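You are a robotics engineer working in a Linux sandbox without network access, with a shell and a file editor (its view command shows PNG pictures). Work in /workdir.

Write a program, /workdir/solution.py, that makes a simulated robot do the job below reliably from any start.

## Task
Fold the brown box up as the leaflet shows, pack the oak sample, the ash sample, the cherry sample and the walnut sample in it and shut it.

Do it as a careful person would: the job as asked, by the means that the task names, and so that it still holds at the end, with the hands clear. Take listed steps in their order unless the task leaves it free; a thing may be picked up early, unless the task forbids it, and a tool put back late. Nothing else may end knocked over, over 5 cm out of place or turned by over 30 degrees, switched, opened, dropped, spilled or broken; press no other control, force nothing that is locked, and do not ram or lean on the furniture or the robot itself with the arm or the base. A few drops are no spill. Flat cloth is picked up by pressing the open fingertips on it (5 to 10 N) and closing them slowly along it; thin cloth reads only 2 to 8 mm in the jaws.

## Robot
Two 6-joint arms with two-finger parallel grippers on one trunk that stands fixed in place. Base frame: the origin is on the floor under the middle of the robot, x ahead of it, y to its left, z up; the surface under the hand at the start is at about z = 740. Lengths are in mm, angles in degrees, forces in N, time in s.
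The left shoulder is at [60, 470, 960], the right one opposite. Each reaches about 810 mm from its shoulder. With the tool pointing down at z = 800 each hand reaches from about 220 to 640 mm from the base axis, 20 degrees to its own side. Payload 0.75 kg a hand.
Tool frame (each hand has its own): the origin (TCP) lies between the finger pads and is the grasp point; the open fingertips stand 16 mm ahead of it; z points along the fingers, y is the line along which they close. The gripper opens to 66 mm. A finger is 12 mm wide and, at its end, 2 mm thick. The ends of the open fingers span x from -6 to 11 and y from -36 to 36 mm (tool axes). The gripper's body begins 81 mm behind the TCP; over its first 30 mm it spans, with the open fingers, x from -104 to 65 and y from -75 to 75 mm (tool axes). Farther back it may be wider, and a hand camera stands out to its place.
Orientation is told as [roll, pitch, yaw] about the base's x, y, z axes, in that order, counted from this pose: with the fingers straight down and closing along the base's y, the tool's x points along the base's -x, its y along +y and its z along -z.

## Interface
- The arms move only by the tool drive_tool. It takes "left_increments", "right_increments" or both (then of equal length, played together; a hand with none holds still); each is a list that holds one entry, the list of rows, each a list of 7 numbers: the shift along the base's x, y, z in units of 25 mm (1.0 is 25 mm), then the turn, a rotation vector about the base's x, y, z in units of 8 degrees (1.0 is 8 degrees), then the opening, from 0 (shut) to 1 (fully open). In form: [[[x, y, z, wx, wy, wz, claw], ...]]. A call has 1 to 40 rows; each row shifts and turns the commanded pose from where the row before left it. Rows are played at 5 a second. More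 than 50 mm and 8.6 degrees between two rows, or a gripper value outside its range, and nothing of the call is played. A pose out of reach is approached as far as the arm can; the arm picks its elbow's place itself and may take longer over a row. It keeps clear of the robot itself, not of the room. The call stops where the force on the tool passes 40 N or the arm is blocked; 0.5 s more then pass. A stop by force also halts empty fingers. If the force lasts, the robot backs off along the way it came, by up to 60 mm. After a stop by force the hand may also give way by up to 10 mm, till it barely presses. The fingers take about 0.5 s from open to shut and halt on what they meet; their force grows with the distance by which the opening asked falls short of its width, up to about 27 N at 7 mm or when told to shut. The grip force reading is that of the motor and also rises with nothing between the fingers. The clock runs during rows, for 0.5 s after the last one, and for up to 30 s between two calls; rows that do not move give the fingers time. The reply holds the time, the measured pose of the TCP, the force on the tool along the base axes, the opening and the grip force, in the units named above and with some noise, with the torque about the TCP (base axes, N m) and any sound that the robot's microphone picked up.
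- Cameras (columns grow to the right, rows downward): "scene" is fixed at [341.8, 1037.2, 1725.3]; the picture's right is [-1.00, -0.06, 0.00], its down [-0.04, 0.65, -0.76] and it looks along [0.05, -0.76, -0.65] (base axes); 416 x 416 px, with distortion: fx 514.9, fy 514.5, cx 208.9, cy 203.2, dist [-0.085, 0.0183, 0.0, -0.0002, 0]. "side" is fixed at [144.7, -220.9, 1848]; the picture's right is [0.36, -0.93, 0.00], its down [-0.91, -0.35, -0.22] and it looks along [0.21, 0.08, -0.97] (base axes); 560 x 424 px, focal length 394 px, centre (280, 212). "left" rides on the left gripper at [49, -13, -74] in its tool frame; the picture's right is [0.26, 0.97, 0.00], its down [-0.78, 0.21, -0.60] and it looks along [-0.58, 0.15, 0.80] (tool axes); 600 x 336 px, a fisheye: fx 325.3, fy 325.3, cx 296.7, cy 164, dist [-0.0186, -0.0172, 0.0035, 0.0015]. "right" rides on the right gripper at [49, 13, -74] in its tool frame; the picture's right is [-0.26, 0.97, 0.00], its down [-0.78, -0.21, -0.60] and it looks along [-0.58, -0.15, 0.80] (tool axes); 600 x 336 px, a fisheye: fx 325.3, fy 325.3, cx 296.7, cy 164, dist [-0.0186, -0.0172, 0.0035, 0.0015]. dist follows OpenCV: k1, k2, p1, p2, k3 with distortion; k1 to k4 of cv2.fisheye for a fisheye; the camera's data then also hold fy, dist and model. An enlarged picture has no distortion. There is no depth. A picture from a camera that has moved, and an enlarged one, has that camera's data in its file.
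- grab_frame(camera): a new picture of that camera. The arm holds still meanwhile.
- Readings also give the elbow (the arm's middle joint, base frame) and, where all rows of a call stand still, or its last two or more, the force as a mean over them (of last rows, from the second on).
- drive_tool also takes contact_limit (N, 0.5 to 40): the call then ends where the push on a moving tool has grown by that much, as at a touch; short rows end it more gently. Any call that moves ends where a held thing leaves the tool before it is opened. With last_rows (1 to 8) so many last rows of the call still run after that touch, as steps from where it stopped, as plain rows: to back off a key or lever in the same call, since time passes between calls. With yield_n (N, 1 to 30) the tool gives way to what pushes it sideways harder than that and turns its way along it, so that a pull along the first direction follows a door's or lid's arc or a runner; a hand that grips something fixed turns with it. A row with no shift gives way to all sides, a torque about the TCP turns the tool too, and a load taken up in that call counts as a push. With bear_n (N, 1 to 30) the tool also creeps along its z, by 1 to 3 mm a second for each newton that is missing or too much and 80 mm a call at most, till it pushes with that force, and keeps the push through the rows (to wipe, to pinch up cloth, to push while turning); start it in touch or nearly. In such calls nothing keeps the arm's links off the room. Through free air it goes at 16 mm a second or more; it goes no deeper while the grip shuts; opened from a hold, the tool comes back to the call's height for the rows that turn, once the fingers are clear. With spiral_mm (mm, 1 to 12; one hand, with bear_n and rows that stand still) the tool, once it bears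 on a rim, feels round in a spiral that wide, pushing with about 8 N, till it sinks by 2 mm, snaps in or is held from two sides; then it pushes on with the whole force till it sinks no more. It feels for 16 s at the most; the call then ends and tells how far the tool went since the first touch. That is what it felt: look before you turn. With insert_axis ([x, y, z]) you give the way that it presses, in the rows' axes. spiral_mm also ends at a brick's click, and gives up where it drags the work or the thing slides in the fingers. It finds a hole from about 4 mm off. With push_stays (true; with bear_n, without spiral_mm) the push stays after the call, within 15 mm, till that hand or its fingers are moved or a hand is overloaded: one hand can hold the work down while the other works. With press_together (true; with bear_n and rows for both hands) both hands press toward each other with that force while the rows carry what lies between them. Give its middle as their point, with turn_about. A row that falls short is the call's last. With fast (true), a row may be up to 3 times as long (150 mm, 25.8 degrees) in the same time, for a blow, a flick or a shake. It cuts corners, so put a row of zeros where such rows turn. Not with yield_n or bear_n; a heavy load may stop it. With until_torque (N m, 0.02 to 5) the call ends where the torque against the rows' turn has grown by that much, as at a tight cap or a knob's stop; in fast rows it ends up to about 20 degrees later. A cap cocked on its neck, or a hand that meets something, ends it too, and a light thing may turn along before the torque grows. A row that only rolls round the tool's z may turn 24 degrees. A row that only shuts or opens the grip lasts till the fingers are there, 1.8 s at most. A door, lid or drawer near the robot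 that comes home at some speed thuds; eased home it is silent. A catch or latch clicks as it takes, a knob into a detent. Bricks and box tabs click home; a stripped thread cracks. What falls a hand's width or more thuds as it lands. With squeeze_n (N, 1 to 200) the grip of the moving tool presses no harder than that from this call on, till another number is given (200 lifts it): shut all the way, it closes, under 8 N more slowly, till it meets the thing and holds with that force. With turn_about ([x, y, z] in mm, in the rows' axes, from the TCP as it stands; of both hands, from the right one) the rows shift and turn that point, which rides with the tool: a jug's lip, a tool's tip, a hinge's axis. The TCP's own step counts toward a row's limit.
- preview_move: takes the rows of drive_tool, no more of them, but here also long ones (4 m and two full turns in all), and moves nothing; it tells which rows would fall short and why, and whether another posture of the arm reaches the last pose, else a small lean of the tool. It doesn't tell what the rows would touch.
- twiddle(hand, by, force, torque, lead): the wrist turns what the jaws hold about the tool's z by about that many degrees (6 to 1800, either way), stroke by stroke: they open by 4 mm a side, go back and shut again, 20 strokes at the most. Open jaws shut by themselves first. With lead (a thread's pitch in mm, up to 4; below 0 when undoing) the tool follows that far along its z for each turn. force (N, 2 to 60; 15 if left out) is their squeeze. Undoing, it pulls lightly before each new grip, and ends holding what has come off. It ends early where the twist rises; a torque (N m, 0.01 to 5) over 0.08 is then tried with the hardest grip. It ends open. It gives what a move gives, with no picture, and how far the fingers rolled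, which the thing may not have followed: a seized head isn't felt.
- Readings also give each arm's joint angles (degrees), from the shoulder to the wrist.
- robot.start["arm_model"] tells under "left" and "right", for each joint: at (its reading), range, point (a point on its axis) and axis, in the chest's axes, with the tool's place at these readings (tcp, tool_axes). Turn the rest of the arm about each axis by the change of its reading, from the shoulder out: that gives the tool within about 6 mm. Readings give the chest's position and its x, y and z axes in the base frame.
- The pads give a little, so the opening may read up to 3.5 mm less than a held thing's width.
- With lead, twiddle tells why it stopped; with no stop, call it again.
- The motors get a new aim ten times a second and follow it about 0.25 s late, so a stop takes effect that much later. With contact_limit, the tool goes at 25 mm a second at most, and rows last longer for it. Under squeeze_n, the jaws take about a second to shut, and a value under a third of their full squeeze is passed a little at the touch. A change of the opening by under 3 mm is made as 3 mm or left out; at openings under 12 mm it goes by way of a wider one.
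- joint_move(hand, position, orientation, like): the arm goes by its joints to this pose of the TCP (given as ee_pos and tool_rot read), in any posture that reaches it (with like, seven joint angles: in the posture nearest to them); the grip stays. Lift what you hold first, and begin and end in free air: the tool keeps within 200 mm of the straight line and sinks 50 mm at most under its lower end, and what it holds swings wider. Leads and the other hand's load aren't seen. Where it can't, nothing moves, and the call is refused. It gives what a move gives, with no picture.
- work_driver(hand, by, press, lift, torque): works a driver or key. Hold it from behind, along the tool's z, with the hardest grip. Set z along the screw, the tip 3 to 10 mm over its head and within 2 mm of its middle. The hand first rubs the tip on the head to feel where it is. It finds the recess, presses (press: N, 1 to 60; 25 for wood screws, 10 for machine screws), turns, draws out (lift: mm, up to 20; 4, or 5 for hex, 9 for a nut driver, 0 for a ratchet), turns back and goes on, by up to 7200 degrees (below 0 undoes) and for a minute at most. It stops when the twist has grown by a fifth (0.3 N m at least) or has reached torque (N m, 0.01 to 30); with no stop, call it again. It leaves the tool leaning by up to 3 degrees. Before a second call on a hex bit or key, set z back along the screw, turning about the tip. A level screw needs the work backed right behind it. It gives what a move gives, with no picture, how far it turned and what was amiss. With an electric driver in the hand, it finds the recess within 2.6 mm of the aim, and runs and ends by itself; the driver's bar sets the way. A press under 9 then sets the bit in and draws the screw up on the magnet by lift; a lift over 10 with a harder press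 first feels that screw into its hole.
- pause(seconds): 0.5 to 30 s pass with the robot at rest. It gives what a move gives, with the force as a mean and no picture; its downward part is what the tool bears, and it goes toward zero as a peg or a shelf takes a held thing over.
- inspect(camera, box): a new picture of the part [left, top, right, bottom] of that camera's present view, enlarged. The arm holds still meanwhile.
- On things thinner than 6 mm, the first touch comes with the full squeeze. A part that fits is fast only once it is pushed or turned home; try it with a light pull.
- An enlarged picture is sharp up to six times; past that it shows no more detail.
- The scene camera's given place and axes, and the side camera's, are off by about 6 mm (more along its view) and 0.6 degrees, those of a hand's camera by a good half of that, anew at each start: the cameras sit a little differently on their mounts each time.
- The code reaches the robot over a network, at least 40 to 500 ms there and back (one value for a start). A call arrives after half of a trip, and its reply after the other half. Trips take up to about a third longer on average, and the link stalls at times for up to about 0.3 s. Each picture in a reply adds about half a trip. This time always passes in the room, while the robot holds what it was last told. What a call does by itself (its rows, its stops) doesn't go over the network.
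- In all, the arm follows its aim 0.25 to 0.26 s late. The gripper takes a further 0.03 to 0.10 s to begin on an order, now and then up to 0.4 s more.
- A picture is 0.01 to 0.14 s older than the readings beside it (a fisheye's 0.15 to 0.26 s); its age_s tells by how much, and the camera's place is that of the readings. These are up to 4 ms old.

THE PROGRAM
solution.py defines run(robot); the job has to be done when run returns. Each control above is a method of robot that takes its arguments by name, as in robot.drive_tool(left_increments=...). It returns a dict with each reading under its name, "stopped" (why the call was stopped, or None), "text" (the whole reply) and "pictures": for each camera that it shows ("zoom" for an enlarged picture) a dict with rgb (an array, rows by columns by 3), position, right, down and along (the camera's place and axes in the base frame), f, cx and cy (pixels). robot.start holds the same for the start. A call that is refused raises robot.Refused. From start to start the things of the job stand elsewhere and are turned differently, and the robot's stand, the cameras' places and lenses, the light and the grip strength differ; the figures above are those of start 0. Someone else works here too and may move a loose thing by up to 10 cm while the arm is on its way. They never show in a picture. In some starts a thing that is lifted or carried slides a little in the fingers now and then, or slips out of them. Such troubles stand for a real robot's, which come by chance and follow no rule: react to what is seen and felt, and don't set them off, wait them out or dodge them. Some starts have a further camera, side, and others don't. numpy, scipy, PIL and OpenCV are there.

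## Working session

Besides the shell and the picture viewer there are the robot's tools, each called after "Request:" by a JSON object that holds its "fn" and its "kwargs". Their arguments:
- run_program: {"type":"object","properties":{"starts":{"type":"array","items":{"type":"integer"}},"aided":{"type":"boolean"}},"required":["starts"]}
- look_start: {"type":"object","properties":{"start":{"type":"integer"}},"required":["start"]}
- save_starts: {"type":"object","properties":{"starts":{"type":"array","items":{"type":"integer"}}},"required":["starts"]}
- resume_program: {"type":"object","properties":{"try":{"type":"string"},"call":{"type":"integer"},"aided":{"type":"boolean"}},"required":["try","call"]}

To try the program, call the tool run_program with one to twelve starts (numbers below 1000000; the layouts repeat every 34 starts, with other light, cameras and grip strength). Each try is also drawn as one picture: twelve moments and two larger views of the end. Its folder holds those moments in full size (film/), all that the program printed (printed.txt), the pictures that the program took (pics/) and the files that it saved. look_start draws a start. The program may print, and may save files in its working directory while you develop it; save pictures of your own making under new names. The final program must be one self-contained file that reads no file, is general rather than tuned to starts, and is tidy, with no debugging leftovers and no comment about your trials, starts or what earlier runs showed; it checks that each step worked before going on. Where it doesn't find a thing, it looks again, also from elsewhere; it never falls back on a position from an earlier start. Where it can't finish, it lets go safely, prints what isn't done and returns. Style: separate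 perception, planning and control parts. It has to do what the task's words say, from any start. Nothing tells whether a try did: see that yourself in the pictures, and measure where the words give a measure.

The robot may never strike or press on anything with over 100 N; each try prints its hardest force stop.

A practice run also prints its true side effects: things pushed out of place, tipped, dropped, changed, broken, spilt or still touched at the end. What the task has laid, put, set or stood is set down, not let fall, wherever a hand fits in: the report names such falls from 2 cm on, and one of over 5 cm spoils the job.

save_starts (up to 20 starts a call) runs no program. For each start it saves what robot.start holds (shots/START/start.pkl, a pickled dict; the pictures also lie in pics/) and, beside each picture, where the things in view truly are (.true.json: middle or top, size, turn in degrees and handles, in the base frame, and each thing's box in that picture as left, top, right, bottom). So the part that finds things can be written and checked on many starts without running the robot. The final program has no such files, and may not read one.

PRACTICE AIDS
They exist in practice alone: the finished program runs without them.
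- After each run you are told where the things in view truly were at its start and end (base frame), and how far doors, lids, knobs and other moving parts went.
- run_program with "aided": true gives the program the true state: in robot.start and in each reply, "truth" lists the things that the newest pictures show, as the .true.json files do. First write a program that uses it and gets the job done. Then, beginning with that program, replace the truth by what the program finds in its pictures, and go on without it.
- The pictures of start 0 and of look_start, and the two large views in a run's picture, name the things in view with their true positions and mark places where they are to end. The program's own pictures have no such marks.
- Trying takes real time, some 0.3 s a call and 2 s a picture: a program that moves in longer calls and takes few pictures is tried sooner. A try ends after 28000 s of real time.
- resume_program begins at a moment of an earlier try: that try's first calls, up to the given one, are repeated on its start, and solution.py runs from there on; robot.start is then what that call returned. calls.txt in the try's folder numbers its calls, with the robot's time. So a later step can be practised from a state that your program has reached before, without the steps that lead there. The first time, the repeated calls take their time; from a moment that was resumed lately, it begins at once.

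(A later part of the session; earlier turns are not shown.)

```bash
cd /workdir && cat src/60_job.py | sed -n 1,380p
```

```text
# ======================================================================================
# The job
# ======================================================================================

class Scout:
    """Moves the cameras about and keeps track of the box and the samples."""

    def __init__(self, rig):
        self.rig, self.survey = rig, rig.survey
        self.cameras = [name for name in ("scene", "side") if name in rig.robot.start["pictures"]]
        self.samples, self.chart, self.fixed = {}, None, None
        self.overviews = 0

    def arm_at(self, point):
        return self.rig.arms["left" if point[1] > 0 else "right"]

    @property
    def fore(self):
        """The arm at the box's front."""
        return self.arm_at(-self.survey.box.R[:, 1])

    @property
    def aft(self):
        """The arm at the box's lid."""
        return self.arm_at(self.survey.box.R[:, 1])

    def look_at(self, points, distance, **turns):
        """Each hand takes a picture of the point on its side."""
        goals = {}
        for point in points:
            arm = self.arm_at(point)
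            height = clearance(self.survey.box, self.survey.angles, point, point, 30) - 30
            goals[arm] = viewing(point, facing(arm.hand, point, **turns), distance + height)
        self.rig.travel(goals)
        return [self.rig.look(arm.hand) for arm in goals]

    def overview(self):
        """Pictures of both ends of the table, from other places each time, and from the fixed cameras."""
        views, aside = [], (0, 60, -60)[self.overviews % 3]
        self.overviews += 1
        for x, y, lean in ((540, 330 + aside, 0), (400, 480 - aside / 2, -15)):
            views += self.look_at([vec(x, y, TABLE_Z), vec(x, -y, TABLE_Z)], 330, lean=lean)
        return views + [self.rig.look(name) for name in self.cameras]

    def ends(self):
        """Points near the two ends of the box, one for each hand to look at."""
        ends = sorted(self.survey.box @ [(0, 220, 0), (0, -110, 0)], key=lambda point: -point[1])
        return [np.clip(ends[0], (340, 150, 0), (400, 300, 1e3)), np.clip(ends[1], (340, -300, 0), (400, -150, 1e3))]

    def explore(self):
        """Finds the blank and the samples, and learns from the blank how far the arms' readings are off."""
        self.survey.forget()
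        views = [self.rig.look(name) for name in self.cameras] + self.look_at(self.ends(), 300, lean=-15)
        self.survey.unsettle(25, 5, find_blank(views))
        misfits = sum(not self.survey.absorb(view) for view in views)
        for distance, lean, tilt, spin in ((260, 0, -20, -75), (260, 0, 20, 75), (280, -25, -25, 0)):
            for view in self.look_at(self.ends(), distance, lean=lean, tilt=tilt, spin=spin):
                misfits += not self.survey.absorb(view) or self.survey.missing(view) > ASKEW
                views.append(view)
        if misfits > 2:
            raise Trouble("the pictures of the blank do not agree")
        chart = Chart(views + self.overview(), self.survey)
        blocks = chart.blocks()
        if len(blocks) < 4:
            raise Trouble("not all samples are to be seen")
        self.chart, self.samples = chart, chart.named(blocks[:4])
        movable = chart.covered(work_zone(self.survey.box, self.survey.box)[:-1] + self.outlines())
        bare = cv2.morphologyEx(np.uint8(chart.bare), cv2.MORPH_CLOSE, np.ones((5, 5))) > 0
        self.fixed = ~bare & (chart.room(movable) > 20)

    def outlines(self, but=None):
        return [pose @ SAMPLE_CORNERS for name, pose in self.samples.items() if name != but]

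    def sight(self, views):
        """The box's rough pose: the one last known, unless these pictures show the table in its place."""
        if max(self.survey.missing(view) for view in views) < ASKEW:
            return self.survey.box
        return self.survey.seek(views + [self.rig.look("scene")])

    def check_box(self, arm):
        """Makes sure that the box has not been moved, from where the hand is. Gives the picture."""
        view = self.rig.look(arm.hand)
        if distance(self.sight([view]), self.survey.box) > 25:
            raise Trouble("the box has moved")
        return view

    def see_box(self, arm, surely=False):
        """Measures the box's place anew, from where the hand is. Gives the picture.

        From close by, too little of the outline may show; then the last place stands, unless it is needed surely.
        """
        view = self.check_box(arm)
        if not self.survey.follow(view) and surely:
            raise Trouble("the box is not where it was")
        return view

    def find_box(self):
        """Measures the box's place with both hands, also where it has moved far."""
        for lean in (-10, -22):
            views = self.look_at(self.ends(), 280, lean=lean)
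            self.survey.unsettle(10, 3, self.sight(views))
            if sum(self.survey.absorb(view) for view in views):
                return
        raise Trouble("the box is not to be seen")

    def stand_over(self):
        """Brings the fore hand's camera over the box, and the other hand away."""
        self.rig.travel({self.aft: standing_by(self.aft.hand)})
        self.rig.travel({self.fore: viewing(vec(0, 0, 0), upright(-Y), 300).placed(self.survey.box)})

    def look_inside(self):
        """Poses of the samples in the box."""
        self.stand_over()
        view = self.see_box(self.fore)
        return samples_in_box(view, self.survey.camera(view), self.survey.box)

    def search(self):
        """Looks all over the table for the samples that are not packed yet."""
        blocks = Chart(self.overview(), self.survey).blocks(0.55)
        gaps = [[np.linalg.norm(block.p - pose.p) for block in blocks] for pose in self.samples.values()]
        names = list(self.samples)
        for i, j in zip(*linear_sum_assignment(np.square(gaps))):
            self.samples[names[i]] = blocks[j]

    def see_sample(self, name):
        """Hovers over a sample and measures its pose. Gives the arm that did."""
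        for _ in range(4):
            guess = self.samples[name]
            arm = self.arm_at(guess.p)
            self.rig.travel({arm: sample_view(arm.hand, guess)})
            view = self.rig.look(arm.hand)
            others = [pose for other, pose in self.samples.items() if other != name]
            blocks = [block for block in Chart([view], self.survey).blocks(0.5)
                      if all(np.linalg.norm(block.p - other.p) > 35 for other in others)]
            block = min(blocks, key=lambda block: np.linalg.norm(block.p - guess.p), default=None)
            pose = block and np.linalg.norm(block.p - guess.p) < 160 and fit_sample(view, self.survey.camera(view), block)
            if not pose:
                self.search()
                continue
            self.samples[name] = pose
            if np.linalg.norm(pose.p - guess.p) < 25 and abs(wrap(2 * (pose.yaw - guess.yaw))) < 50:
                return arm
        raise Trouble(f"the {name} sample is not to be seen")


class Packer:
    """Handles the samples."""

    SLOTS = [(x, y, CARD) for x in (31, -31) for y in (46, -32)]

    def __init__(self, rig, scout):
        self.rig, self.scout, self.survey = rig, scout, rig.survey
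        self.filled, self.fallen = [], False

    def is_on(self, pose, slot, within):
        return np.linalg.norm(self.survey.box @ slot - pose.p) < within

    def slide(self, arm, name):
        """Slides a sample to where the hand can take it."""
        rig, scout, box = self.rig, self.scout, self.survey.box
        blocked = scout.fixed | scout.chart.covered(scout.outlines(name) + work_zone(box, box)[:-1])
        aims = slide_into_reach(scout.chart, arm.hand, scout.samples[name], blocked)
        rig.travel({arm: aims[0].copy(push=(0, 0, 0), shift=15 * Z)}, 60)
        rig.move(arm, aims[0].copy(push=aims[0].push * Z))
        rig.play({arm: aims}, rest=2)
        rig.lift(arm, 40)
        scout.samples[name] = scout.samples[name].shifted(aims[-1].tool.p - aims[0].tool.p)

    def reach_for(self, name):
        """Hovers over a sample, having slid it into reach if need be. Gives the arm and its grip."""
        for _ in range(4):
            arm = self.scout.see_sample(name)
            aim = gripping_aim(arm.hand, self.scout.samples[name])
            if aim:
                return arm, aim
            self.slide(arm, name)
        raise Trouble(f"the {name} sample does not come into reach")

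    def reach_in(self, name):
        """The arm and its grip for a sample that has fallen into the box, or None if there is none."""
        scout = self.scout
        for pose in scout.look_inside():
            if not any(self.is_on(pose, slot, 20) for slot in self.filled):
                aim = gripping_aim(scout.fore.hand, pose, NARROW)
                if not aim:
                    raise Trouble(f"the {name} sample has fallen where it cannot be gripped")
                scout.samples[name] = pose
                return scout.fore, aim
        self.rig.travel({scout.fore: standing_by(scout.fore.hand)})
        return None

    def take(self, name):
        """Grips a sample. Gives the arm."""
        rig = self.rig
        for _ in range(4):
            arm, aim = self.fallen and self.reach_in(name) or self.reach_for(name)
            rig.travel({arm: aim.copy(shift=80 * Z)}, 80)
            rig.move(arm, aim.copy(shift=24 * Z), speed=1.5)
            rig.settle(arm)
            rig.move(arm, aim)
            if arm.astray < 8:
                rig.grip(arm, 0, squeeze_n=200)
                if arm.loaded:
                    return arm
                rig.grip(arm, OPENING)
            rig.lift(arm, 40)
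        raise Trouble(f"the {name} sample cannot be gripped")

    def set_down(self, arm, aim):
        rig = self.rig
        rig.settle(arm, carrying=True)
        rig.move(arm, aim.copy(opening=0, shift=4 * Z), aim.copy(opening=0, push=-5 * Z), speed=0.7, carrying=True)
        if arm.astray > 12:
            raise Trouble("something is in the sample's way")
        if not arm.loaded:
            raise Slipped("a sample slipped from the fingers")
        rig.grip(arm, NARROW)
        rig.lift(arm, 55)

    def put(self, arm, name, place):
        """Sets the held sample down on the table."""
        aim = gripping_aim(arm.hand, place, 0)
        self.rig.travel({arm: aim.copy(shift=30 * Z)}, 38, carrying=True)
        self.set_down(arm, aim)
        self.scout.samples[name] = place

    def shift(self, name, carry):
        """Takes a sample and has it carried somewhere. If that fails, the sample goes back to where it was."""
        for _ in range(4):
            arm = self.take(name)
            try:
                self.rig.move(arm, arm.aim.copy(shift=30 * Z), carrying=True, rest=0)
                return carry(arm, name)
            except Slipped:
                tool, survey = arm.tool, self.survey
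                self.fallen = bool(survey.angles) and clearance(survey.box, survey.angles, tool.p, tool.p, 0) > 0
                if not self.fallen:
                    self.scout.samples[name] = on_table(*tool.p[:2], tool.yaw)
                self.rig.grip(arm, NARROW)
            except Trouble:
                if arm.loaded:
                    self.put(arm, name, self.scout.samples[name])
                raise
        raise Trouble(f"the {name} sample keeps slipping")

    def make_room(self):
        """Brings all samples within reach and out of the blank's way."""
        scout, chart, box = self.scout, self.scout.chart, self.survey.box
        zone = chart.covered(work_zone(box, working_place(box)))

        def park(arm, name):
            taken = scout.fixed | zone | chart.covered(scout.outlines(name))
            self.put(arm, name, parking_place(chart, arm.hand, scout.samples[name], taken))

        for name in scout.samples:
            if not gripping_aim(scout.arm_at(scout.samples[name].p).hand, scout.samples[name]):
                self.reach_for(name)
            if chart.room(zone)[chart.covered([scout.samples[name] @ SAMPLE_CORNERS])].min() < 28:
                self.shift(name, park)

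    def stow(self, arm, name):
        """Carries the held sample into the box and sets it down on the free place nearest to that arm's end."""
        rig, box = self.rig, self.survey.box
        end = np.sign((box.inverse() @ SHOULDER[arm.hand])[1])
        slot = max((slot for slot in self.SLOTS if slot not in self.filled), key=lambda slot: end * slot[1])
        aim = fingertip(slot + 8 * Z, leaning(upright(end * Y), end * Y, GRIP_LEAN), 0).placed(box)
        height = clearance(box, self.survey.angles, arm.tool.p, box @ slot, 85)
        entry = [aim.copy(shift=box.R @ vec(0, 170, height - 11))] if end > 0 else []
        entry.append(aim.copy(shift=70 * Z))
        rig.travel({arm: entry[0]}, 80, carrying=True)
        self.scout.check_box(arm)
        rig.move(arm, *entry[1:], aim.copy(shift=28 * Z), carrying=True)
        self.set_down(arm, aim)
        self.filled.append(slot)
        self.fallen = False
        del self.scout.samples[name]
        rig.move(arm, *[aim.copy(opening=OPENING) for aim in reversed(entry)], speed=1.5)
        rig.travel({arm: standing_by(arm.hand)})

    def pack(self, name):
        if name in self.scout.samples:
            self.shift(name, self.stow)

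    def count(self):
        """Counts the samples in the box. One that is not there after all is looked for on the table and packed."""
        scout = self.scout
        inside = scout.look_inside()
        if len(inside) < len(self.SLOTS):
            self.filled = [slot for slot in self.SLOTS if any(self.is_on(pose, slot, 30) for pose in inside)]
            blocks = Chart(scout.overview(), self.survey).blocks()[:len(self.SLOTS) - len(inside)]
            scout.samples = {f"{word} stray": block for word, block in zip(("first", "second", "third", "fourth"), blocks)}
            for name in list(scout.samples):
                self.pack(name)
            if len(inside) + len(blocks) < len(self.SLOTS):
                print(f"Only {len(inside) + len(blocks)} samples are to be seen, though each was set down in the box.")


class Folder:
    """Folds the box. The fore hand works at its front, the aft hand at its lid; one holds while the other folds."""

    def __init__(self, rig, scout):
        self.rig, self.scout, self.survey = rig, scout, rig.survey
        self.angles, self.laid_out = self.survey.angles, False

    @property
    def fore(self):
        return self.scout.fore

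    @property
    def aft(self):
        return self.scout.aft

    def move(self, arm, *aims, **options):
        """Like the rig's, with the aims in the box's frame."""
        self.rig.move(arm, *[aim.placed(self.survey.box) for aim in aims], **options)

    def travel(self, arm, aim):
        self.rig.travel({arm: aim.placed(self.survey.box)})

    def withdraw(self, arm, *by):
        free = arm.aim.copy(push=(0, 0, 0))
        self.rig.move(arm, free, free.copy(shift=self.survey.box.R @ by), speed=1.5, rest=0)

    def hold(self, arm, aim, most=33):
        """Presses the box down on the table, unless the hand does so already, with at most this reading of force."""
        if not arm.pushing or distance(arm.aim.tool, aim.placed(self.survey.box).tool) > 20:
            other = self.fore if arm is self.aft else self.aft
            if other.pushing:
                self.rig.travel({other: standing_by(other.hand)})
            self.travel(arm, aim.copy(push=(0, 0, 0), shift=75 * Z))
            self.scout.check_box(arm)
            self.move(arm, aim.copy(push=(0, 0, 0), shift=22 * Z), speed=1.5)
            arm.anchor()
            self.move(arm, aim.copy(push=(0, 0, 0), shift=3 * Z))
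            self.rig.settle(arm)
            if arm.astray > 11:
                raise Trouble("something is in the holding hand's way")
            self.move(arm, aim)
        self.rig.ease(arm, most)

    def hold_floor(self, most=33):
        self.hold(self.aft, pressing(vec(0, 72, 0), Y, 42, 20), most)

    def hold_roll(self):
        self.hold(self.fore, pressing(vec(0, -88, WALL), -Y, 45, 15))

    def confirm(self, name, seen, least):
        """A crease has to keep at least this angle once it is let go."""
        if seen < least:
            self.angles[name] = seen
            raise Trouble(f"the {name} stays at only {seen} degrees")

    def drag(self, frames):
        """Drags the box through these frames with a fingertip of each hand."""
        rig = self.rig
        ways = {self.fore: dragging_aims(self.fore.hand, frames, (-30,) if self.angles else (-80, -50)),
                self.aft: dragging_aims(self.aft.hand, frames, (270, 230, 200))}
        rig.travel({arm: aims[0].copy(push=(0, 0, 0), shift=12 * Z) for arm, aims in ways.items()})
        rig.play({arm: straight(arm.aim, [aims[0].copy(push=aims[0].push * Z)]) for arm, aims in ways.items()})
        rig.play(ways, rest=2)
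        rig.play({arm: straight(arm.aim, [arm.aim.copy(push=(0, 0, 0), shift=up * Z) for up in (0, 15)]) for arm in ways})

    def tow(self, frames):
        """Takes the box through these frames by its locked front."""
        rig, arm, grip = self.rig, self.fore, pinching_aim(30, 0, 0)
        self.travel(arm, grip.copy(opening=40, shift=45 * Z))
        self.move(arm, grip.copy(opening=40), grip, squeeze_n=200)
        rig.play({arm: [grip.placed(frame) for frame in frames]}, rest=2)
        rig.grip(arm, 40)
        rig.lift(arm, 45)

    def in_place(self, slack):
        """Whether the box is at the working place, with so many millimetres more of slack."""
        box = self.survey.box
        place = working_place(box)
        return np.linalg.norm(box.p - place.p) < 8 + slack and abs(wrap(box.yaw - place.yaw)) < 2.5 + slack / 4

    def lay_out(self, slack=0):
```

```bash
cd /workdir && cat src/60_job.py | sed -n 380,750p
```

```text
    def lay_out(self, slack=0):
        """Brings the box to the working place, aiming beyond that as far as it has been seen to lag."""
        last, gain = None, 1.0
        for tries in range(slack, slack + 8):
            self.scout.find_box()
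            if self.in_place(tries):
                self.laid_out = True
                return
            box = self.survey.box
            place = working_place(box)
            way = vec(*(place.p - box.p)[:2], 3 * wrap(place.yaw - box.yaw))
            if last is not None:
                gain = np.clip(gain / max(1 - way @ last / (last @ last), 0.3), 1, 1 + 50 / np.linalg.norm(way))
            last = way
            frames = [between(box, place, gain * t) for t in (0, *eased(2.1 + gain * distance(box, place) / 13))]
            (self.tow if self.angles.get("front", 0) > 80 else self.drag)(frames)
            self.survey.unsettle(10, 3, place)
        raise Trouble("the box does not come to its place")

    def nip(self, arm, fold, top, firm=None):
        """Gets a flat panel off the table: pinches it between its crease and its edge and rolls the hand.

        Beyond the firm angle the pinch is light, which makes the nearer of two close creases give.
        """
        rig, level = self.rig, -3.5

        def roll(start, end, inward, **options):
            self.move(arm, *[fold.nip(angle, max(arm.width + 2, fold.width), press=press, inward=inward).copy(opening=shut)
                             for angle in np.linspace(start, end, 7)], rest=2, **options)

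        self.travel(arm, fold.nip(level, fold.span, lift=40, out=7))
        for squeeze in (13, 16, 12, 18):
            self.scout.see_box(arm)
            self.move(arm, fold.nip(level, fold.span, lift=4, out=7))
            rig.settle(arm)
            self.move(arm, fold.nip(level, fold.span, out=7, press=6),
                      fold.nip(level, fold.span, out=-1, press=6, inward=6), speed=0.6)
            press, shut = np.clip(41 - np.linalg.norm(arm.force), 14, 22), fold.width - 10
            self.move(arm, fold.nip(level, fold.span, press=press, inward=8), rest=0)
            rig.grip(arm, shut, rest=0, squeeze_n=squeeze)
            roll(level, firm or top, 8, speed=0.3)
            if firm:
                roll(firm, top, 4.5, speed=0.9, squeeze_n=7)
            held = arm.width > fold.width - 4
            self.move(arm, fold.nip(top, OPENING, press=6), fold.nip(top / 2, OPENING, press=6),
                      fold.nip(0, OPENING, press=3), fold.nip(0, OPENING, lift=2), rest=0)
            if held:
                return
            self.move(arm, fold.nip(0, OPENING, lift=40, out=7))
        raise Trouble(f"the {fold.name} does not come off the table")

    def sweep(self, arm, fold, top, dwell):
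        """Gets a fingertip under a nipped panel and folds it well over, so that it keeps part of the angle."""
        self.move(arm, fold.foot(6), fold.foot(6, 5), fold.foot(-2, 5, 6), speed=0.6)
        self.move(arm, *[fold.behind(angle) for angle in np.linspace(12, top - 18, 16)])
        arm.anchor()
        last = fold.behind(top).placed(self.survey.box)
        for shorts in ((18, 15, 12, 9, 6), (4,), (2,), (0,)):
            self.move(arm, *[fold.behind(top - short) for short in shorts], speed=0.5)
            if (arm.tool.p - last.tool.p) @ unit(last.push) > 2.5:
                break
        self.rig.play({arm: [arm.aim]}, rest=5 * dwell)
        back = 0.6 * top - 12
        self.move(arm, *[fold.behind(angle, effort=max(0, angle - back - 15) / (top - back))
                         for angle in np.linspace(top, back, 8)], speed=1.3)
        self.rig.lift(arm, 55)

    def fold_up(self, arm, fold, nip, top, dwell, stays):
        """Folds a panel so that it stays at about an angle; twice, if it springs back too far."""
        for _ in range(2):
            if self.angles.get(fold.name, 0) < 25:
                self.nip(arm, fold, nip)
            else:
                self.travel(arm, fold.foot(6).copy(shift=70 * Z))
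            self.angles[fold.name] = stays
            self.sweep(arm, fold, top, dwell)
            self.withdraw(arm, *(15 * Z - 65 * fold.outward))
            self.angles[fold.name] = seen = self.survey.crease_angle(self.scout.see_box(arm, True), fold.name)
            if seen >= stays - 5:
                return
        self.confirm(fold.name, seen, stays - 12)

    def fold_ear(self, arm, name, side, end, top):
        self.travel(arm, ear_aim(side, end, -55).copy(shift=55 * Z))
        self.scout.see_box(arm)
        self.move(arm, *[ear_aim(side, end, angle) for angle in np.linspace(-55, top, 14)], speed=0.8, rest=20)
        self.move(arm, *[ear_aim(side, end, angle, 0) for angle in np.linspace(top, 50, 6)],
                  ear_aim(side, end, 50, 0).copy(shift=50 * Z), speed=1.2)
        self.angles[name] = 0.59 * top
        self.confirm(name, self.survey.ear_angle(self.rig.look(arm.hand), name), 62)

    def raise_side(self, side):
        self.hold_floor()
        self.fold_up(self.fore, side_fold(side, -55), 27, 146, 5, 86)
        self.angles.update({end + TAG[side]: -12 for end in ("front ear", "back ear")})

    def fold_front_ear(self, side):
        self.hold_floor()
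        self.fold_ear(self.fore, "front ear" + TAG[side], side, -1, 143 if side > 0 else 136)

    def right_sides(self):
        """Folding the ears has made the sides lean out again."""
        arm = self.fore
        self.hold_floor()
        for fold in (side_fold(-1, -20), side_fold(1, -20)):
            self.travel(arm, fold.behind(66, effort=0).copy(shift=30 * Z))
            self.move(arm, fold.behind(66, effort=0), fold.behind(80, effort=0), fold.behind(93, effort=0.5), speed=0.7, rest=3)
            self.move(arm, fold.behind(70, effort=0), fold.behind(70, effort=0).copy(shift=35 * Z))
            self.confirm(fold.name, self.survey.crease_angle(self.rig.look(arm.hand), fold.name), 72)

    def curl_front(self):
        """Lifts the inner wall and bends the top's outer crease well over, while the front wall stays low."""
        rig, arm = self.rig, self.fore
        self.hold_floor()
        scoop = [fingertip(vec(0, y, z), at_front(35), OPENING, -Y, push)
                 for y, z, push in ((-204, 6, 0 * Z), (-204, 0, -3 * Z), (-191, 0, 3 * (Y - Z)))]
        if self.angles.get("top", 0) < 20:
            self.nip(arm, Fold("inner wall", vec(0, -148.5, 0), -Y, 48.1, 170, at_front(0), 12), 29, firm=8)
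        else:
            self.travel(arm, scoop[0].copy(shift=70 * Z))
        self.angles.update(front=13, top=60, inner=12)
        self.move(arm, *scoop, speed=0.6)
        self.move(arm, scooping_aim(5, 9, 8, 1), scooping_aim(20, 12, 10, 1.5), scooping_aim(36, 13, 10, 1.5), speed=0.6)
        self.move(arm, scooping_aim(22, 8, 6), scooping_aim(12, 4, 4), scooping_aim(10, 4, 4, gap=22))
        rig.lift(arm, 45)
        behind = leading_aim(14, 5, 5, 20, gap=12)
        self.move(arm, behind.copy(shift=45 * Z), behind, squeeze_n=200)
        rig.settle(arm)
        self.move(arm, leading_aim(14, 5, 5, 20, (1, 0)), leading_aim(25, 10, 9, 20, (2.5, 0)),
                  leading_aim(33, 18, 15, 20, (3, -1.5)), leading_aim(36, 30, 20, 30, (2.5, -1.5)), speed=0.5)
        self.move(arm, leading_aim(39, 44, 21, 40, (2, -1.5)), leading_aim(43, 56, 21, 50, (1.5, -2)), speed=0.5)
        self.move(arm, curling_aim(30, 58, 26, 4), curling_aim(18, 70, 26, 4), speed=0.5)
        self.move(arm, curling_aim(17, 88, 24, 4), speed=0.4)
        self.move(arm, curling_aim(15, 100, 22, 4), speed=0.4, rest=5)
        self.move(arm, curling_aim(15, 75, 16, 1), curling_aim(15, 58, 12, 0, gap=8), speed=0.6)
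        rig.lift(arm, 75)
        self.confirm("top", self.survey.crease_angle(rig.look(arm.hand), "top"), 45)

    def pinch_roll(self):
        """Squeezes the inner wall against the front wall, rocking the hand so that the tabs find their slots."""
        rig, arm = self.rig, self.fore
        for _ in range(3):
            self.move(arm, pinching_aim(11, 24, -7), speed=0.7, rest=0, squeeze_n=200)
            self.move(arm, pinching_aim(11, 0, -7), rest=2)
            self.move(arm, pinching_aim(12, 0, 9), speed=0.5, rest=2)
            if arm.width < 11:
                break
        self.move(arm, pinching_aim(12, 0, 8, 15), pinching_aim(11, 0, -7, 19), speed=0.5, rest=4)
        self.move(arm, pinching_aim(11, 0, -7), pinching_aim(11, 18, -7), speed=0.7)
        rig.grip(arm, 35)
        rig.lift(arm, 60)

    def see_front(self):
        """Measures the front wall's angle."""
        self.travel(self.fore, viewing(vec(0, -110, 30), at_front(0), 210))
        self.angles.update(self.survey.fitting([self.rig.look(self.fore.hand)], FRONT_SHAPES)[0])
        return self.angles["front"]

    def roll_front(self):
        """Raises the front wall and rolls the inner wall over the ears, into the box."""
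        rig, arm = self.rig, self.fore
        self.hold_floor(25)
        if self.angles["front"] > 13 and self.see_front() > 80:
            return
        low, self.angles["front"] = self.angles["front"], 45
        first = raising_aim(low, 0, gap=14)
        self.travel(arm, first.copy(shift=vec(0, -25, 80)))
        self.move(arm, first.copy(shift=vec(0, -12, 18)), first.copy(shift=3 * Z))
        rig.settle(arm)
        for angles in ((13, 22, 32, 42), (52, 62), (70, 78), (86,)):
            self.move(arm, *[raising_aim(max(angle, low)) for angle in angles], speed=0.5)
        for way in ((56, 14, 0, 9, 43), (60, 15, 1), (75, 20, 5), (72, 36, 7),
                    (70, 50, 7), (70, 65, 6), (72, 80, 4), (74, 95, 3)):
            self.move(arm, folding_aim(*way), speed=0.5)
        rig.clicks = 0
        self.pinch_roll()
        self.confirm("front", self.see_front(), 80)

    def lock_front(self):
        """Presses the roll down until both tabs have clicked into their slots."""
        rig, arm = self.rig, self.fore
        self.hold_floor(25)
        above = fingertip(vec(0, -86.5, 62), upright(-Y), OPENING)
        for _ in range(3):
            self.travel(arm, above)
            rig.settle(arm)
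            for press in (8, 16, 21, 25):
                self.move(arm, above.copy(shift=-9 * Z, push=-press * Z), rest=2)
                if np.linalg.norm(arm.force) > 28:
                    break
            rig.lift(arm, 40)
            if rig.clicks >= 2:
                self.angles.update({name + tag: 89.5 for name in ("side", "front ear") for tag in "+-"})
                return
            self.travel(arm, pinching_aim(70, 30, -7))
            self.pinch_roll()
        raise Trouble("the tabs do not click into their slots")

    def crease_lid(self, fold, top, dwell, stays):
        """Folds a wing or the flap, while the lid still lies on the table."""
        self.hold(self.fore, pressing(vec(0, 156, 0), -Y, 45, 21).copy(opening=OPENING))
        self.fold_up(self.aft, fold, 24, top, dwell, stays)

    def fold_back_ear(self, side):
        self.hold_roll()
        self.fold_ear(self.aft, "back ear" + TAG[side], side, 1, 143)

    def swing(self, top, flip):
        """Gets two fingertips behind the raised lid and swings it up with the back wall."""
        start, bent = max(self.gape - 16, 6.5), self.angles.get("lid", 0)
        self.travel(self.aft, swinging_aim(start, flip, bent).copy(shift=45 * opening_out(min(start + 8, 90))))
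        self.move(self.aft, *[swinging_aim(angle, flip, bent) for angle in np.linspace(start, max(start, 62), 8)], speed=1.2)
        self.move(self.aft, *[swinging_aim(angle, flip, bent) for angle in np.linspace(max(start, 62), top, 14)])

    @property
    def gape(self):
        """How far the lid has come up from the table and over the box."""
        return self.angles.get("back", 0) + self.angles.get("lid", 0)

    def see_lid(self):
        """Measures the lid's angle and the box's place, with both hands off it. Gives the picture from above."""
        self.scout.stand_over()
        views = [self.rig.look(name) for name in (self.fore.hand, *self.scout.cameras)]
        shapes = self.survey.fitting(views, LID_SHAPES)
        self.angles.update(shapes[len(shapes) // 2])
        return self.scout.see_box(self.fore)

    def lift_lid(self):
        """Lifts the lid by its flap, far enough for it to stay off the table."""
        rig, arm = self.rig, self.aft
        self.travel(arm, lifting_aim(0, 40, 70))
        self.scout.see_box(arm)
        self.move(arm, lifting_aim(0, 40))
        rig.settle(arm)
        rig.grip(arm, 0, squeeze_n=200)
        self.move(arm, *[lifting_aim(angle, 0) for angle in np.linspace(0, 54, 8)], rest=15)
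        self.move(arm, *[lifting_aim(angle, 0) for angle in np.linspace(54, 22, 5)], speed=1.3, rest=0)
        self.move(arm, lifting_aim(22, 50), lifting_aim(22, 50, 45))
        self.angles["back"] = 18
        self.confirm("back", self.survey.crease_angle(rig.look(arm.hand), "back", 40), 12)

    def raise_back(self):
        """Folds the back wall up against the ears, with the lid. Let go, they lean back half way."""
        rig, arm = self.rig, self.aft
        rig.travel({arm: lifting_aim(self.gape, 40, 70).placed(self.survey.box)})
        self.hold(self.fore, pressing(vec(0, -45, 0), -Y, 10, 14))
        if self.gape < 12:
            self.lift_lid()
        self.swing(100, 1)
        rig.robot.pause(seconds=5)
        self.move(arm, *[swinging_aim(angle).copy(push=(0, 0, 0)) for angle in np.linspace(100, 25, 12)],
                  swinging_aim(25).copy(push=(0, 0, 0), shift=45 * opening_out(33)), speed=1.4)
        self.angles["back"] = 35
        self.withdraw(arm, 0, 70, 40)
        self.see_lid()
        self.confirm("back", self.angles["back"], 24)
        rig.travel({self.fore: standing_by(self.fore.hand)})

    def lower_lid(self):
        """Swings the lid over the box until its wings are inside, and keeps it there."""
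        bent = self.angles["lid"]
        middle = float(np.clip(95 + bent, 134, 149))
        if self.gape < 140:
            self.hold_roll()
        self.swing(middle, -1)
        self.withdraw(self.fore, 0, -80, 60)
        self.move(self.aft, *[swinging_aim(angle, -1, bent) for angle in np.linspace(middle, 155, 5)], speed=0.7)
        self.angles.update(back=88, lid=67)
        if self.aft.astray > 9:
            raise Trouble("the lid's wings do not go in")

    def tuck_flap(self):
        """Takes the lid over, tucks its flap in behind the front wall and presses it home against a backstop."""
        rig, aft, fore = self.rig, self.aft, self.fore
        self.travel(fore, tucking_aim(25, 50, gap=25).copy(shift=vec(0, -70, 20)))
        self.move(fore, tucking_aim(25, 50, gap=25), tucking_aim(25, 50, gap=8))
        rig.settle(fore)
        self.move(fore, tucking_aim(25, 50), tucking_aim(22, 56), speed=0.7)
        if fore.astray > 12:
            raise Trouble("the fingers miss the flap")
        self.withdraw(aft, 0, 60, 10)
        self.move(aft, backstop_aim(112, 75), backstop_aim(108, 8), backstop_aim(95, 6), speed=1.3)
        rig.settle(aft)
        self.move(aft, backstop_aim(95, 0, 3), backstop_aim(95, 0, 14), speed=0.7)
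        box = self.survey.box
        self.survey.unsettle(0, 0, box.shifted(box.R @ Y * ((box.inverse() @ (aft.tool @ aft.aim.at))[1] - 94.5)))
        self.move(fore, tucking_aim(21, 66), tucking_aim(19.5, 78), tucking_aim(19, 90), speed=0.6)
        fore.anchor()
        self.move(fore, tucking_aim(18, 103), speed=0.6)
        self.move(fore, tucking_aim(13, 101, 26), speed=0.5)
        self.move(fore, tucking_aim(8, 95, 17), speed=0.5)
        self.move(fore, tucking_aim(6, 45, 12), tucking_aim(0, 0, 9).copy(push=-4 * Z), speed=0.6, rest=25)
        self.move(fore, tucking_aim(0, 0, 9, gap=5), tucking_aim(0, 0, 9, gap=70))
        self.move(aft, backstop_aim(95, 0), backstop_aim(110, 10), backstop_aim(130, 120), speed=1.5)

    def shut(self):
        self.see_lid()
        self.lower_lid()
        self.tuck_flap()
        self.see_lid()
        if self.gape < 172:
            raise Trouble("the lid does not stay shut")

    def check_wings(self):
        """A wing that has not gone in would stick out from under the shut lid."""
        view = self.see_lid()
        for name in ("wing+", "wing-"):
            self.confirm(name, self.survey.crease_angle(view, name), 60)


class Job:
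    """The steps in their order, and what is done when one of them fails."""

    def __init__(self, robot):
        self.rig = Rig(robot)
        self.scout = Scout(self.rig)
        self.folder, self.packer = Folder(self.rig, self.scout), Packer(self.rig, self.scout)

    def steps(self):
        folder, sides = self.folder, {"far": 1, "near": -1}
        return [("finding the box and the samples", self.scout.explore),
                ("making room", self.packer.make_room),
                ("laying the blank out", folder.lay_out),
                *[(f"raising the {word} side", partial(folder.raise_side, side)) for word, side in sides.items()],
                *[(f"folding the {word} front ear", partial(folder.fold_front_ear, side)) for word, side in sides.items()],
                ("righting the sides", folder.right_sides),
                ("curling the inner wall", folder.curl_front),
                ("rolling the front wall over", folder.roll_front),
                ("locking its tabs", folder.lock_front),
                *[(f"folding the {word} wing", partial(folder.crease_lid, wing_fold(side), 172, 4, 99))
                  for word, side in sides.items()],
                ("folding the flap", partial(folder.crease_lid, flap_fold(), 108, 0, 56)),
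                *[(f"folding the {word} back ear", partial(folder.fold_back_ear, side)) for word, side in sides.items()],
                ("raising the back wall", folder.raise_back),
                *[(f"packing the {name} sample", partial(self.packer.pack, name)) for name in ("oak", "ash", "cherry", "walnut")],
                ("counting the samples", self.packer.count),
                ("shutting the box", folder.shut),
                ("checking that its wings are in", folder.check_wings)]

    def recover(self):
        """Finds the box anew, and brings it back if it has left the working place."""
        self.rig.travel({arm: standing_by(hand) for hand, arm in self.rig.arms.items()})
        if self.folder.laid_out:
            self.folder.lay_out(slack=16)
        elif self.scout.chart:
            self.scout.find_box()

    def attempt(self, what, step):
        """Tries a step up to three times. Tells whether it came off."""
        for again in (False, True, True):
            try:
                if again or self.folder.laid_out and not self.folder.in_place(26):
                    self.recover()
                step()
                return True
            except Trouble as trouble:
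                print(f"While {what}: {trouble}.")
                self.rig.let_go()
        return False


def run(robot):
    job = Job(robot)
    steps = job.steps()
    for index, (what, step) in enumerate(steps):
        if not job.attempt(what, step):
            print("Not done: " + ", ".join(what for what, _ in steps[index:]) + ".")
            return
    print("The box is folded, packed and shut.")
```

```bash
cd /workdir && cat exp/lib2.py; cat src/50_control.py
```

```text
import builtins, signal, pickle, base64, traceback, sys, zlib, time
np.set_printoptions(precision=1, suppress=True, linewidth=200)
def _dog(*a): raise SystemExit('watchdog')
signal.signal(signal.SIGALRM,_dog); signal.alarm(3000)
def print(*a):
    with open('out.txt','a') as f: builtins.print(*a,file=f)
def _tag():
    f=sys._getframe(2); names=[]
    while f:
        n=f.f_code.co_name
        if n not in ('move','travel','play','_logged','<listcomp>','<dictcomp>','run','<module>','shift','look_at') and 'self' in f.f_locals and type(f.f_locals['self']).__name__ in ('Rig','Folder','Packer','Scout','Job'): names.append(n)
        f=f.f_back
    return '<'.join(names[:2])
def angles(r,mirror=False):
    T=r.get('truth',[])
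    return ' '.join(f"{''.join(w[0] for w in t['name'].split()[2:])}={t['now']:.0f}" for t in T if 'now' in t and abs(t['now'])>1)
def boxerr(rig,r):
    for t in r.get('truth',[]):
        if t['name']=='brown box':
            B=rig.survey.box; d=B.R.T@(np.array(t['centre'])-B.p); return f"B({d[0]:.0f},{d[1]:.0f},{wrap(t['yaw']-B.yaw):.0f}{'/t%s'%t['tilt'] if t.get('tilt') else ''})"
    return ''
def samples(r): return ' '.join(f"{t['name'][:3]}{[int(x) for x in t['centre']]}{t['yaw']:.0f}/{t.get('tilt')}" for t in r.get('truth',[]) if t['name'].endswith('sample') and 'goal' not in t['name'])
def _i(v): return '['+' '.join(f'{x:.0f}' for x in v)+']'
def st(rig,tag,*arms):
    B=rig.survey.box.inverse(); s=f"{rig.reply['clock']:.0f} {tag}"
    for a in arms: s+=f" {a.hand[0].upper()}{_i(B@(a.tool@a.aim.at))} e{_i(B.R@(a.tool@a.aim.at-a.aim.tool@a.aim.at))} F{_i(B.R@a.force)} w{a.width:.0f}"
    print(s,angles(rig.reply),boxerr(rig,rig.reply),' '.join(l[:80] for l in rig.reply.get('text','').split('\n') if 'heard' in l.lower() or 'short' in l.lower()),samples(rig.reply) if any(k in tag for k in ('stow','take','slide','set_down','park')) else '')
_play,_drive,_look,_absorb=Rig.play,Rig.drive,Rig.look,Survey.absorb
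def _logged(self,ways,*a,**k):
    try: _play(self,ways,*a,**k)
    finally: st(self,_tag(),*ways)
def _drove(self,rows,**k):
    _drive(self,rows,**k)
    with open('log.pkl','ab') as f: pickle.dump(({h:dict(order=a.order,goal=a.goal,heading=a.heading,joints=a.joints,push=a.aim.push,at=a.aim.at,moved=a in rows) for h,a in self.arms.items()},{a:v for a,v in self.reply.items() if a!='pictures'},self.survey.state),f)
    if self.reply['stopped'] or 'out of reach' in self.reply['text']: print('STOP',self.reply['stopped'],[l[:200] for l in self.reply['text'].split('\n') if 'reach' in l])
def _looked(self,camera):
    r=self.robot.grab_frame(camera=camera); v=View(r['pictures'][camera],camera,self.arms[camera].joints if camera in self.arms else None)
    with open('looks.pkl','ab') as f: pickle.dump(dict(tag=_tag(),name=camera,joints=v.joints,clock=self.reply['clock'],state=self.survey.state.copy(),spread=self.survey.spread.copy(),angles=dict(self.survey.angles),truth=r.get('truth'),position=v.pose.p),f)
    global _last; _last=(self,r)
    return v
_last=None
def _absorbed(self,view,*a,**k):
    self.quality=(0,0,0,0); before=self.state[36:].copy(); ok=_absorb(self,view,*a,**k)
    print('  see',view.name,ok,np.array(self.quality),self.state[36:],self.state[36:]-before,boxerr(*_last) if _last else ''); return ok
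_anchor=Arm.anchor
def _anchored(self,*a):
    before=self.order.copy(); _anchor(self,*a)
    with open('anchors.pkl','ab') as f: pickle.dump(dict(hand=self.hand,before=before,after=self.order,heading=self.heading,joints=self.joints,push=self.aim.push,force=self.force,tag=_tag(),by=sys._getframe(1).f_code.co_name),f)
Arm.anchor=_anchored
Rig.play,Rig.drive,Rig.look,Survey.absorb=_logged,_drove,_looked,_absorbed
def _wrap(cls,name,fmt):
    f=getattr(cls,name)
    def g(self,*a,**k):
        r=f(self,*a,**k); print('  '+name,fmt(self,r,*a),'|',angles(_last[1]) if _last and name!='missing' else ''); return r
    setattr(cls,name,g)
_wrap(Survey,'missing',lambda s,r,v:f'{v.name} {r:.3f}')
_wrap(Survey,'seek',lambda s,r,v:f'{_i(r.p[:2])} {r.yaw:.0f} was {s.state[36:]}')
_wrap(Survey,'ear_angle',lambda s,r,v,n:f'{n} {r}')
_wrap(Survey,'fitting',lambda s,r,v,sh:f"{[{k:round(x) for k,x in q.items()} for q in (r[0],r[-1])]}"+(f' margin {s.scores[0]-s.scores[1:].max():.0f}' if sh is FRONT_SHAPES else ''))
def dump(job,index):
    rig,scout,packer=job.rig,job.scout,job.packer; c=scout.chart
    s=dict(index=index,survey=rig.survey.__dict__,samples={n:(p.p,p.R) for n,p in scout.samples.items()},scout={k:v for k,v in scout.__dict__.items() if k not in ('rig','survey','samples','chart')},bare=c and c.bare,
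        packer={k:v for k,v in packer.__dict__.items() if k not in ('rig','survey','scout')},laid_out=job.folder.laid_out,clicks=rig.clicks,
        arms={h:dict(order=a.order,goal=a.goal,heading=a.heading,opening=a.opening,aim=(a.aim.tool.p,a.aim.tool.R,a.aim.opening,a.aim.push,a.aim.at)) for h,a in rig.arms.items()})
    rig.reply=rig.robot.pause(seconds=0.5)
    builtins.print('CMD',index,rig.reply['clock'],base64.b64encode(zlib.compress(pickle.dumps(s))).decode(),file=open('state.txt','a'))
def run(robot):
    t0=time.time(); first=0
    if STATE: robot.start=dict(robot.pause(seconds=0.5),pictures={})
    job=Job(robot); rig,scout,packer=job.rig,job.scout,job.packer
    if STATE:
        s=pickle.loads(zlib.decompress(base64.b64decode(STATE[min(STATE,key=lambda t:abs(t+0.8-robot.start['clock']))]))); rig.survey.__dict__.update(s['survey']); first=s['index']
        job.folder.angles=rig.survey.angles; job.folder.laid_out=s['laid_out']; rig.clicks=s['clicks']
        for h,a in rig.arms.items():
            d=s['arms'][h]; p,R,*rest=d.pop('aim'); a.__dict__.update(d); a.aim=Aim(Pose(p,R),*rest)
        scout.__dict__.update(s['scout']); packer.__dict__.update(s['packer']); scout.samples={n:Pose(*v) for n,v in s['samples'].items()}
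        scout.chart=Chart([],rig.survey); scout.chart.bare=s['bare']
    if 'hook' in globals(): hook(job)
    for index,(what,step) in enumerate(job.steps()):
        if not first<=index<=LAST: continue
        if index>first: dump(job,index)
        print(f'== {index} {what} real {time.time()-t0:.0f}',samples(rig.reply))
        try: ok=job.attempt(what,step)
        except Exception as e: ok=False; print(traceback.format_exc())
        if not ok: print('FAILED',index,what); break
        if index==0: print('offsets',scout.cameras,rig.survey.state[:6],rig.survey.state[12:18],{n:_i(p.p[:2]) for n,p in scout.samples.items()})
    r=robot.grab_frame(camera='scene')
    print(f"END real {time.time()-t0:.0f} clock {rig.reply['clock']:.0f}",angles(r),samples(r))


# ======================================================================================
# Control
# ======================================================================================

class Trouble(Exception):
    """A step did not come off."""


class Slipped(Trouble):
    """What a hand carried has left it."""


class Arm:
    """One arm. Turns true tool poses into orders that allow for its sag, friction and softness."""

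    FRICTION = vec(0.2, 0.64, 0.34, 0.07, 0.0, 0.15)
    GIVE = np.degrees(1 / vec(46, 200, 190, 100, 90, 10.4))
    TRAIL = vec(0.25, 0.0, 0.0, 0.05, 0.45, 0.2)

    def __init__(self, hand, survey, reading):
        self.hand, self.survey = hand, survey
        self.note(reading)
        self.opening = min(OPENING, self.width)
        self.heading = np.zeros(6)
        self.goal = self.joints
        self.order = self.joints + self.sag(self.joints)
        self.aim = Aim(self.tool, self.opening)

    def note(self, reading):
        R = Rotation.from_euler("xyz", reading[self.hand + "_tool_rot"], degrees=True).as_matrix() @ TOOL_DOWN
        listed = np.delete(np.array(reading[self.hand + "_joint angles"], float), 2)
        exact = arm_joints(self.hand, Pose(reading[self.hand + "_ee_pos"], R))
        self.joints = exact if exact is not None and np.abs(exact - listed).max() < 1 else listed
        self.width = reading[self.hand + "_gripper_width"]
        self.force = np.array(reading[self.hand + "_contact_force"], float)

    @property
    def tool(self):
        return arm_chain(self.hand, self.joints + self.survey.offsets(self.hand))[0]

    @property
    def astray(self):
        """How far the tool is from its aim."""
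        return distance(self.tool, self.aim.tool)

    @property
    def pushing(self):
        return self.aim.push.any()

    @property
    def loaded(self):
        """Whether the jaws are shut on something as wide as a sample."""
        return self.opening == 0 and abs(self.width + 1.5 - SAMPLE[1]) < 5

    def sag(self, q):
        tool, _, points = arm_chain(self.hand, q)
        elbow, wrist, hand = (np.linalg.norm((p - points[0])[:2]) for p in (points[2], points[3], tool @ (-110 * Z)))
        return vec(0, -(0.9 * elbow + 0.9 * wrist + 1.9 * hand) / 1000, -0.2, 0, 0, 0)

    def bend(self, q, aim):
        """How far beyond the goal the joints have to be told to go, to push as wanted."""
        tool, axes, points = arm_chain(self.hand, q)
        return self.GIVE * (np.cross(axes, (tool @ aim.at - points) / 1000) @ aim.push)

    def solve(self, tool):
        q = arm_joints(self.hand, tool)
        if q is None:
            raise Trouble(f"the {self.hand} hand cannot reach {np.round(tool.p)}")
        return q - self.survey.offsets(self.hand)

    def rows(self, aims):
        """Rows for drive_tool that pass through these aims, one row each."""
        rows = []
        for aim in aims:
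            goal = self.solve(aim.tool)
            step = goal - self.goal
            self.heading = np.clip(self.heading + step / 0.15, -1, 1)
            order = goal + self.sag(goal) + self.FRICTION * self.heading + self.bend(goal, aim)
            rows.append(self.row(order + self.TRAIL * step * (aim is not aims[-1]), aim.opening))
            self.goal, self.aim = goal, aim
        return rows

    def row(self, order, opening):
        before, after = arm_chain(self.hand, self.order)[0], arm_chain(self.hand, order)[0]
        shift, spin = after.p - before.p, turn_between(before.R, after.R)
        share = min(1.0, 49.5 / max(np.linalg.norm(shift), 1e-9), 8.5 / max(np.linalg.norm(spin), 1e-9))
        if share < 1:
            order = arm_joints(self.hand, nudged(before, share * np.r_[shift, spin]))
        self.order, self.opening = order, opening
        return [float(v) for v in (*(share * shift / 25), *(share * spin / 8), np.clip(opening / OPENING, 0, 1))]

    def anchor(self, trust=1.0):
        """At rest, the joints show where the standing order truly lies, given that the push is as planned."""
        shown = self.joints + self.sag(self.joints) + self.FRICTION * self.heading + self.bend(self.joints, self.aim)
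        self.order = self.order + trust * (shown - self.order)
        self.goal = self.joints

    def halted(self):
        """After a stop, the arm is told to stay where it stands, and pushes no more."""
        self.heading, self.aim = np.zeros(6), Aim(self.tool, self.opening)
        self.anchor()


class Rig:
    """Both arms and the cameras."""

    def __init__(self, robot):
        self.robot, self.survey = robot, Survey()
        self.arms = {hand: Arm(hand, self.survey, robot.start) for hand in SHOULDER}
        self.reply, self.clicks = robot.start, 0

    def play(self, ways, rest=1, carrying=False, **options):
        """Plays a list of aims for each arm that is to move, together."""
        count = max((len(aims) + rest for aims in ways.values()), default=0)
        ways = {arm: aims + [aims[-1].copy() for _ in range(count - len(aims))] for arm, aims in ways.items()}
        done = 0
        while done < count:
            standing = {arm: arm.aim for arm in self.arms.values() if arm not in ways}
            self.drive({arm: arm.rows(aims[done:done + 40]) for arm, aims in ways.items()}, **options)
            stop = self.reply["stopped"]
            if not stop:
                if "out of reach" in self.reply["text"] and max(arm.astray for arm in ways) > 30:
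                    for arm in ways:
                        arm.halted()
                    raise Trouble("a pose is out of reach")
                done += 40
                continue
            for arm in self.arms.values():
                arm.halted()
            pressing_on = {arm: arm.rows([aim, aim.copy()]) for arm, aim in standing.items() if aim.push.any()}
            if pressing_on:
                self.drive(pressing_on)
            if "left the tool" not in stop:
                raise Trouble(stop)
            if carrying:
                raise Slipped("a sample slipped from the fingers")
            row = re.search(r"row (\d+)", stop)
            done += max(1, int(row.group(1)) - 1) if row else 40

    def drive(self, rows, **options):
        try:
            self.reply = self.robot.drive_tool(**{arm.hand + "_increments": [r] for arm, r in rows.items()}, **options)
        except self.robot.Refused as refusal:
            for arm in rows:
                arm.halted()
            raise Trouble(f"a move was refused ({refusal})") from refusal
        self.clicks += sum(line.count("click") for line in self.reply["text"].splitlines() if "heard" in line)
        for arm in self.arms.values():
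            arm.note(self.reply)

    def move(self, arm, *aims, speed=1.0, **options):
        self.play({arm: straight(arm.aim, aims, speed)}, **options)

    def settle(self, arm, **options):
        """Takes out what is left of the error, in free air."""
        for _ in range(3):
            if arm.astray < 2:
                return
            arm.anchor(0.75)
            self.play({arm: [arm.aim]}, **options)

    def ease(self, arm, most):
        """Pushes less if the force reads higher than this, so that a jolt does not stop the work."""
        excess, push = np.linalg.norm(arm.force) - most, arm.aim.push
        if excess > 1:
            self.play({arm: [arm.aim.copy(push=push * max(1 - excess / np.linalg.norm(push), 0.4))]})

    def travel(self, goals, least=95.0, **options):
        """Takes hands through free air to these aims, over the box and at least so high over the table."""
        ways = {}
        for arm, aim in goals.items():
            if arm.pushing:
                self.lift(arm, 30)
            height = clearance(self.survey.box, self.survey.angles, arm.tool.p, aim.tool.p, least)
            ways[arm] = detour(arm.hand, arm.aim, aim, height)
        self.play(ways, rest=2, **options)
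        for arm in goals:
            arm.anchor()

    def lift(self, arm, by):
        """Stops pushing and goes straight up."""
        free = arm.aim.copy(push=(0, 0, 0))
        self.move(arm, free, free.copy(shift=by * Z), speed=1.5, rest=0)

    def grip(self, arm, opening, rest=2, **options):
        self.play({arm: [arm.aim.copy(opening=opening)]}, rest=rest, **options)

    def let_go(self):
        """Sets down what a hand still carries, and takes both hands up, off the work."""
        for arm in self.arms.values():
            if arm.loaded:
                with suppress(Trouble):
                    self.move(arm, arm.aim.copy(shift=(TABLE_Z + 22 - arm.tool.p[2]) * Z), contact_limit=10)
            with suppress(Trouble):
                opening = max(arm.opening, min(arm.width + 14, OPENING))
                self.move(arm, arm.aim.copy(opening=opening, push=(0, 0, 0)), squeeze_n=200)
                self.lift(arm, max(TABLE_Z + 110 - arm.tool.p[2], 10))

    def look(self, camera):
        picture = self.robot.grab_frame(camera=camera)["pictures"][camera]
        return View(picture, camera, self.arms[camera].joints if camera in self.arms else None)
```

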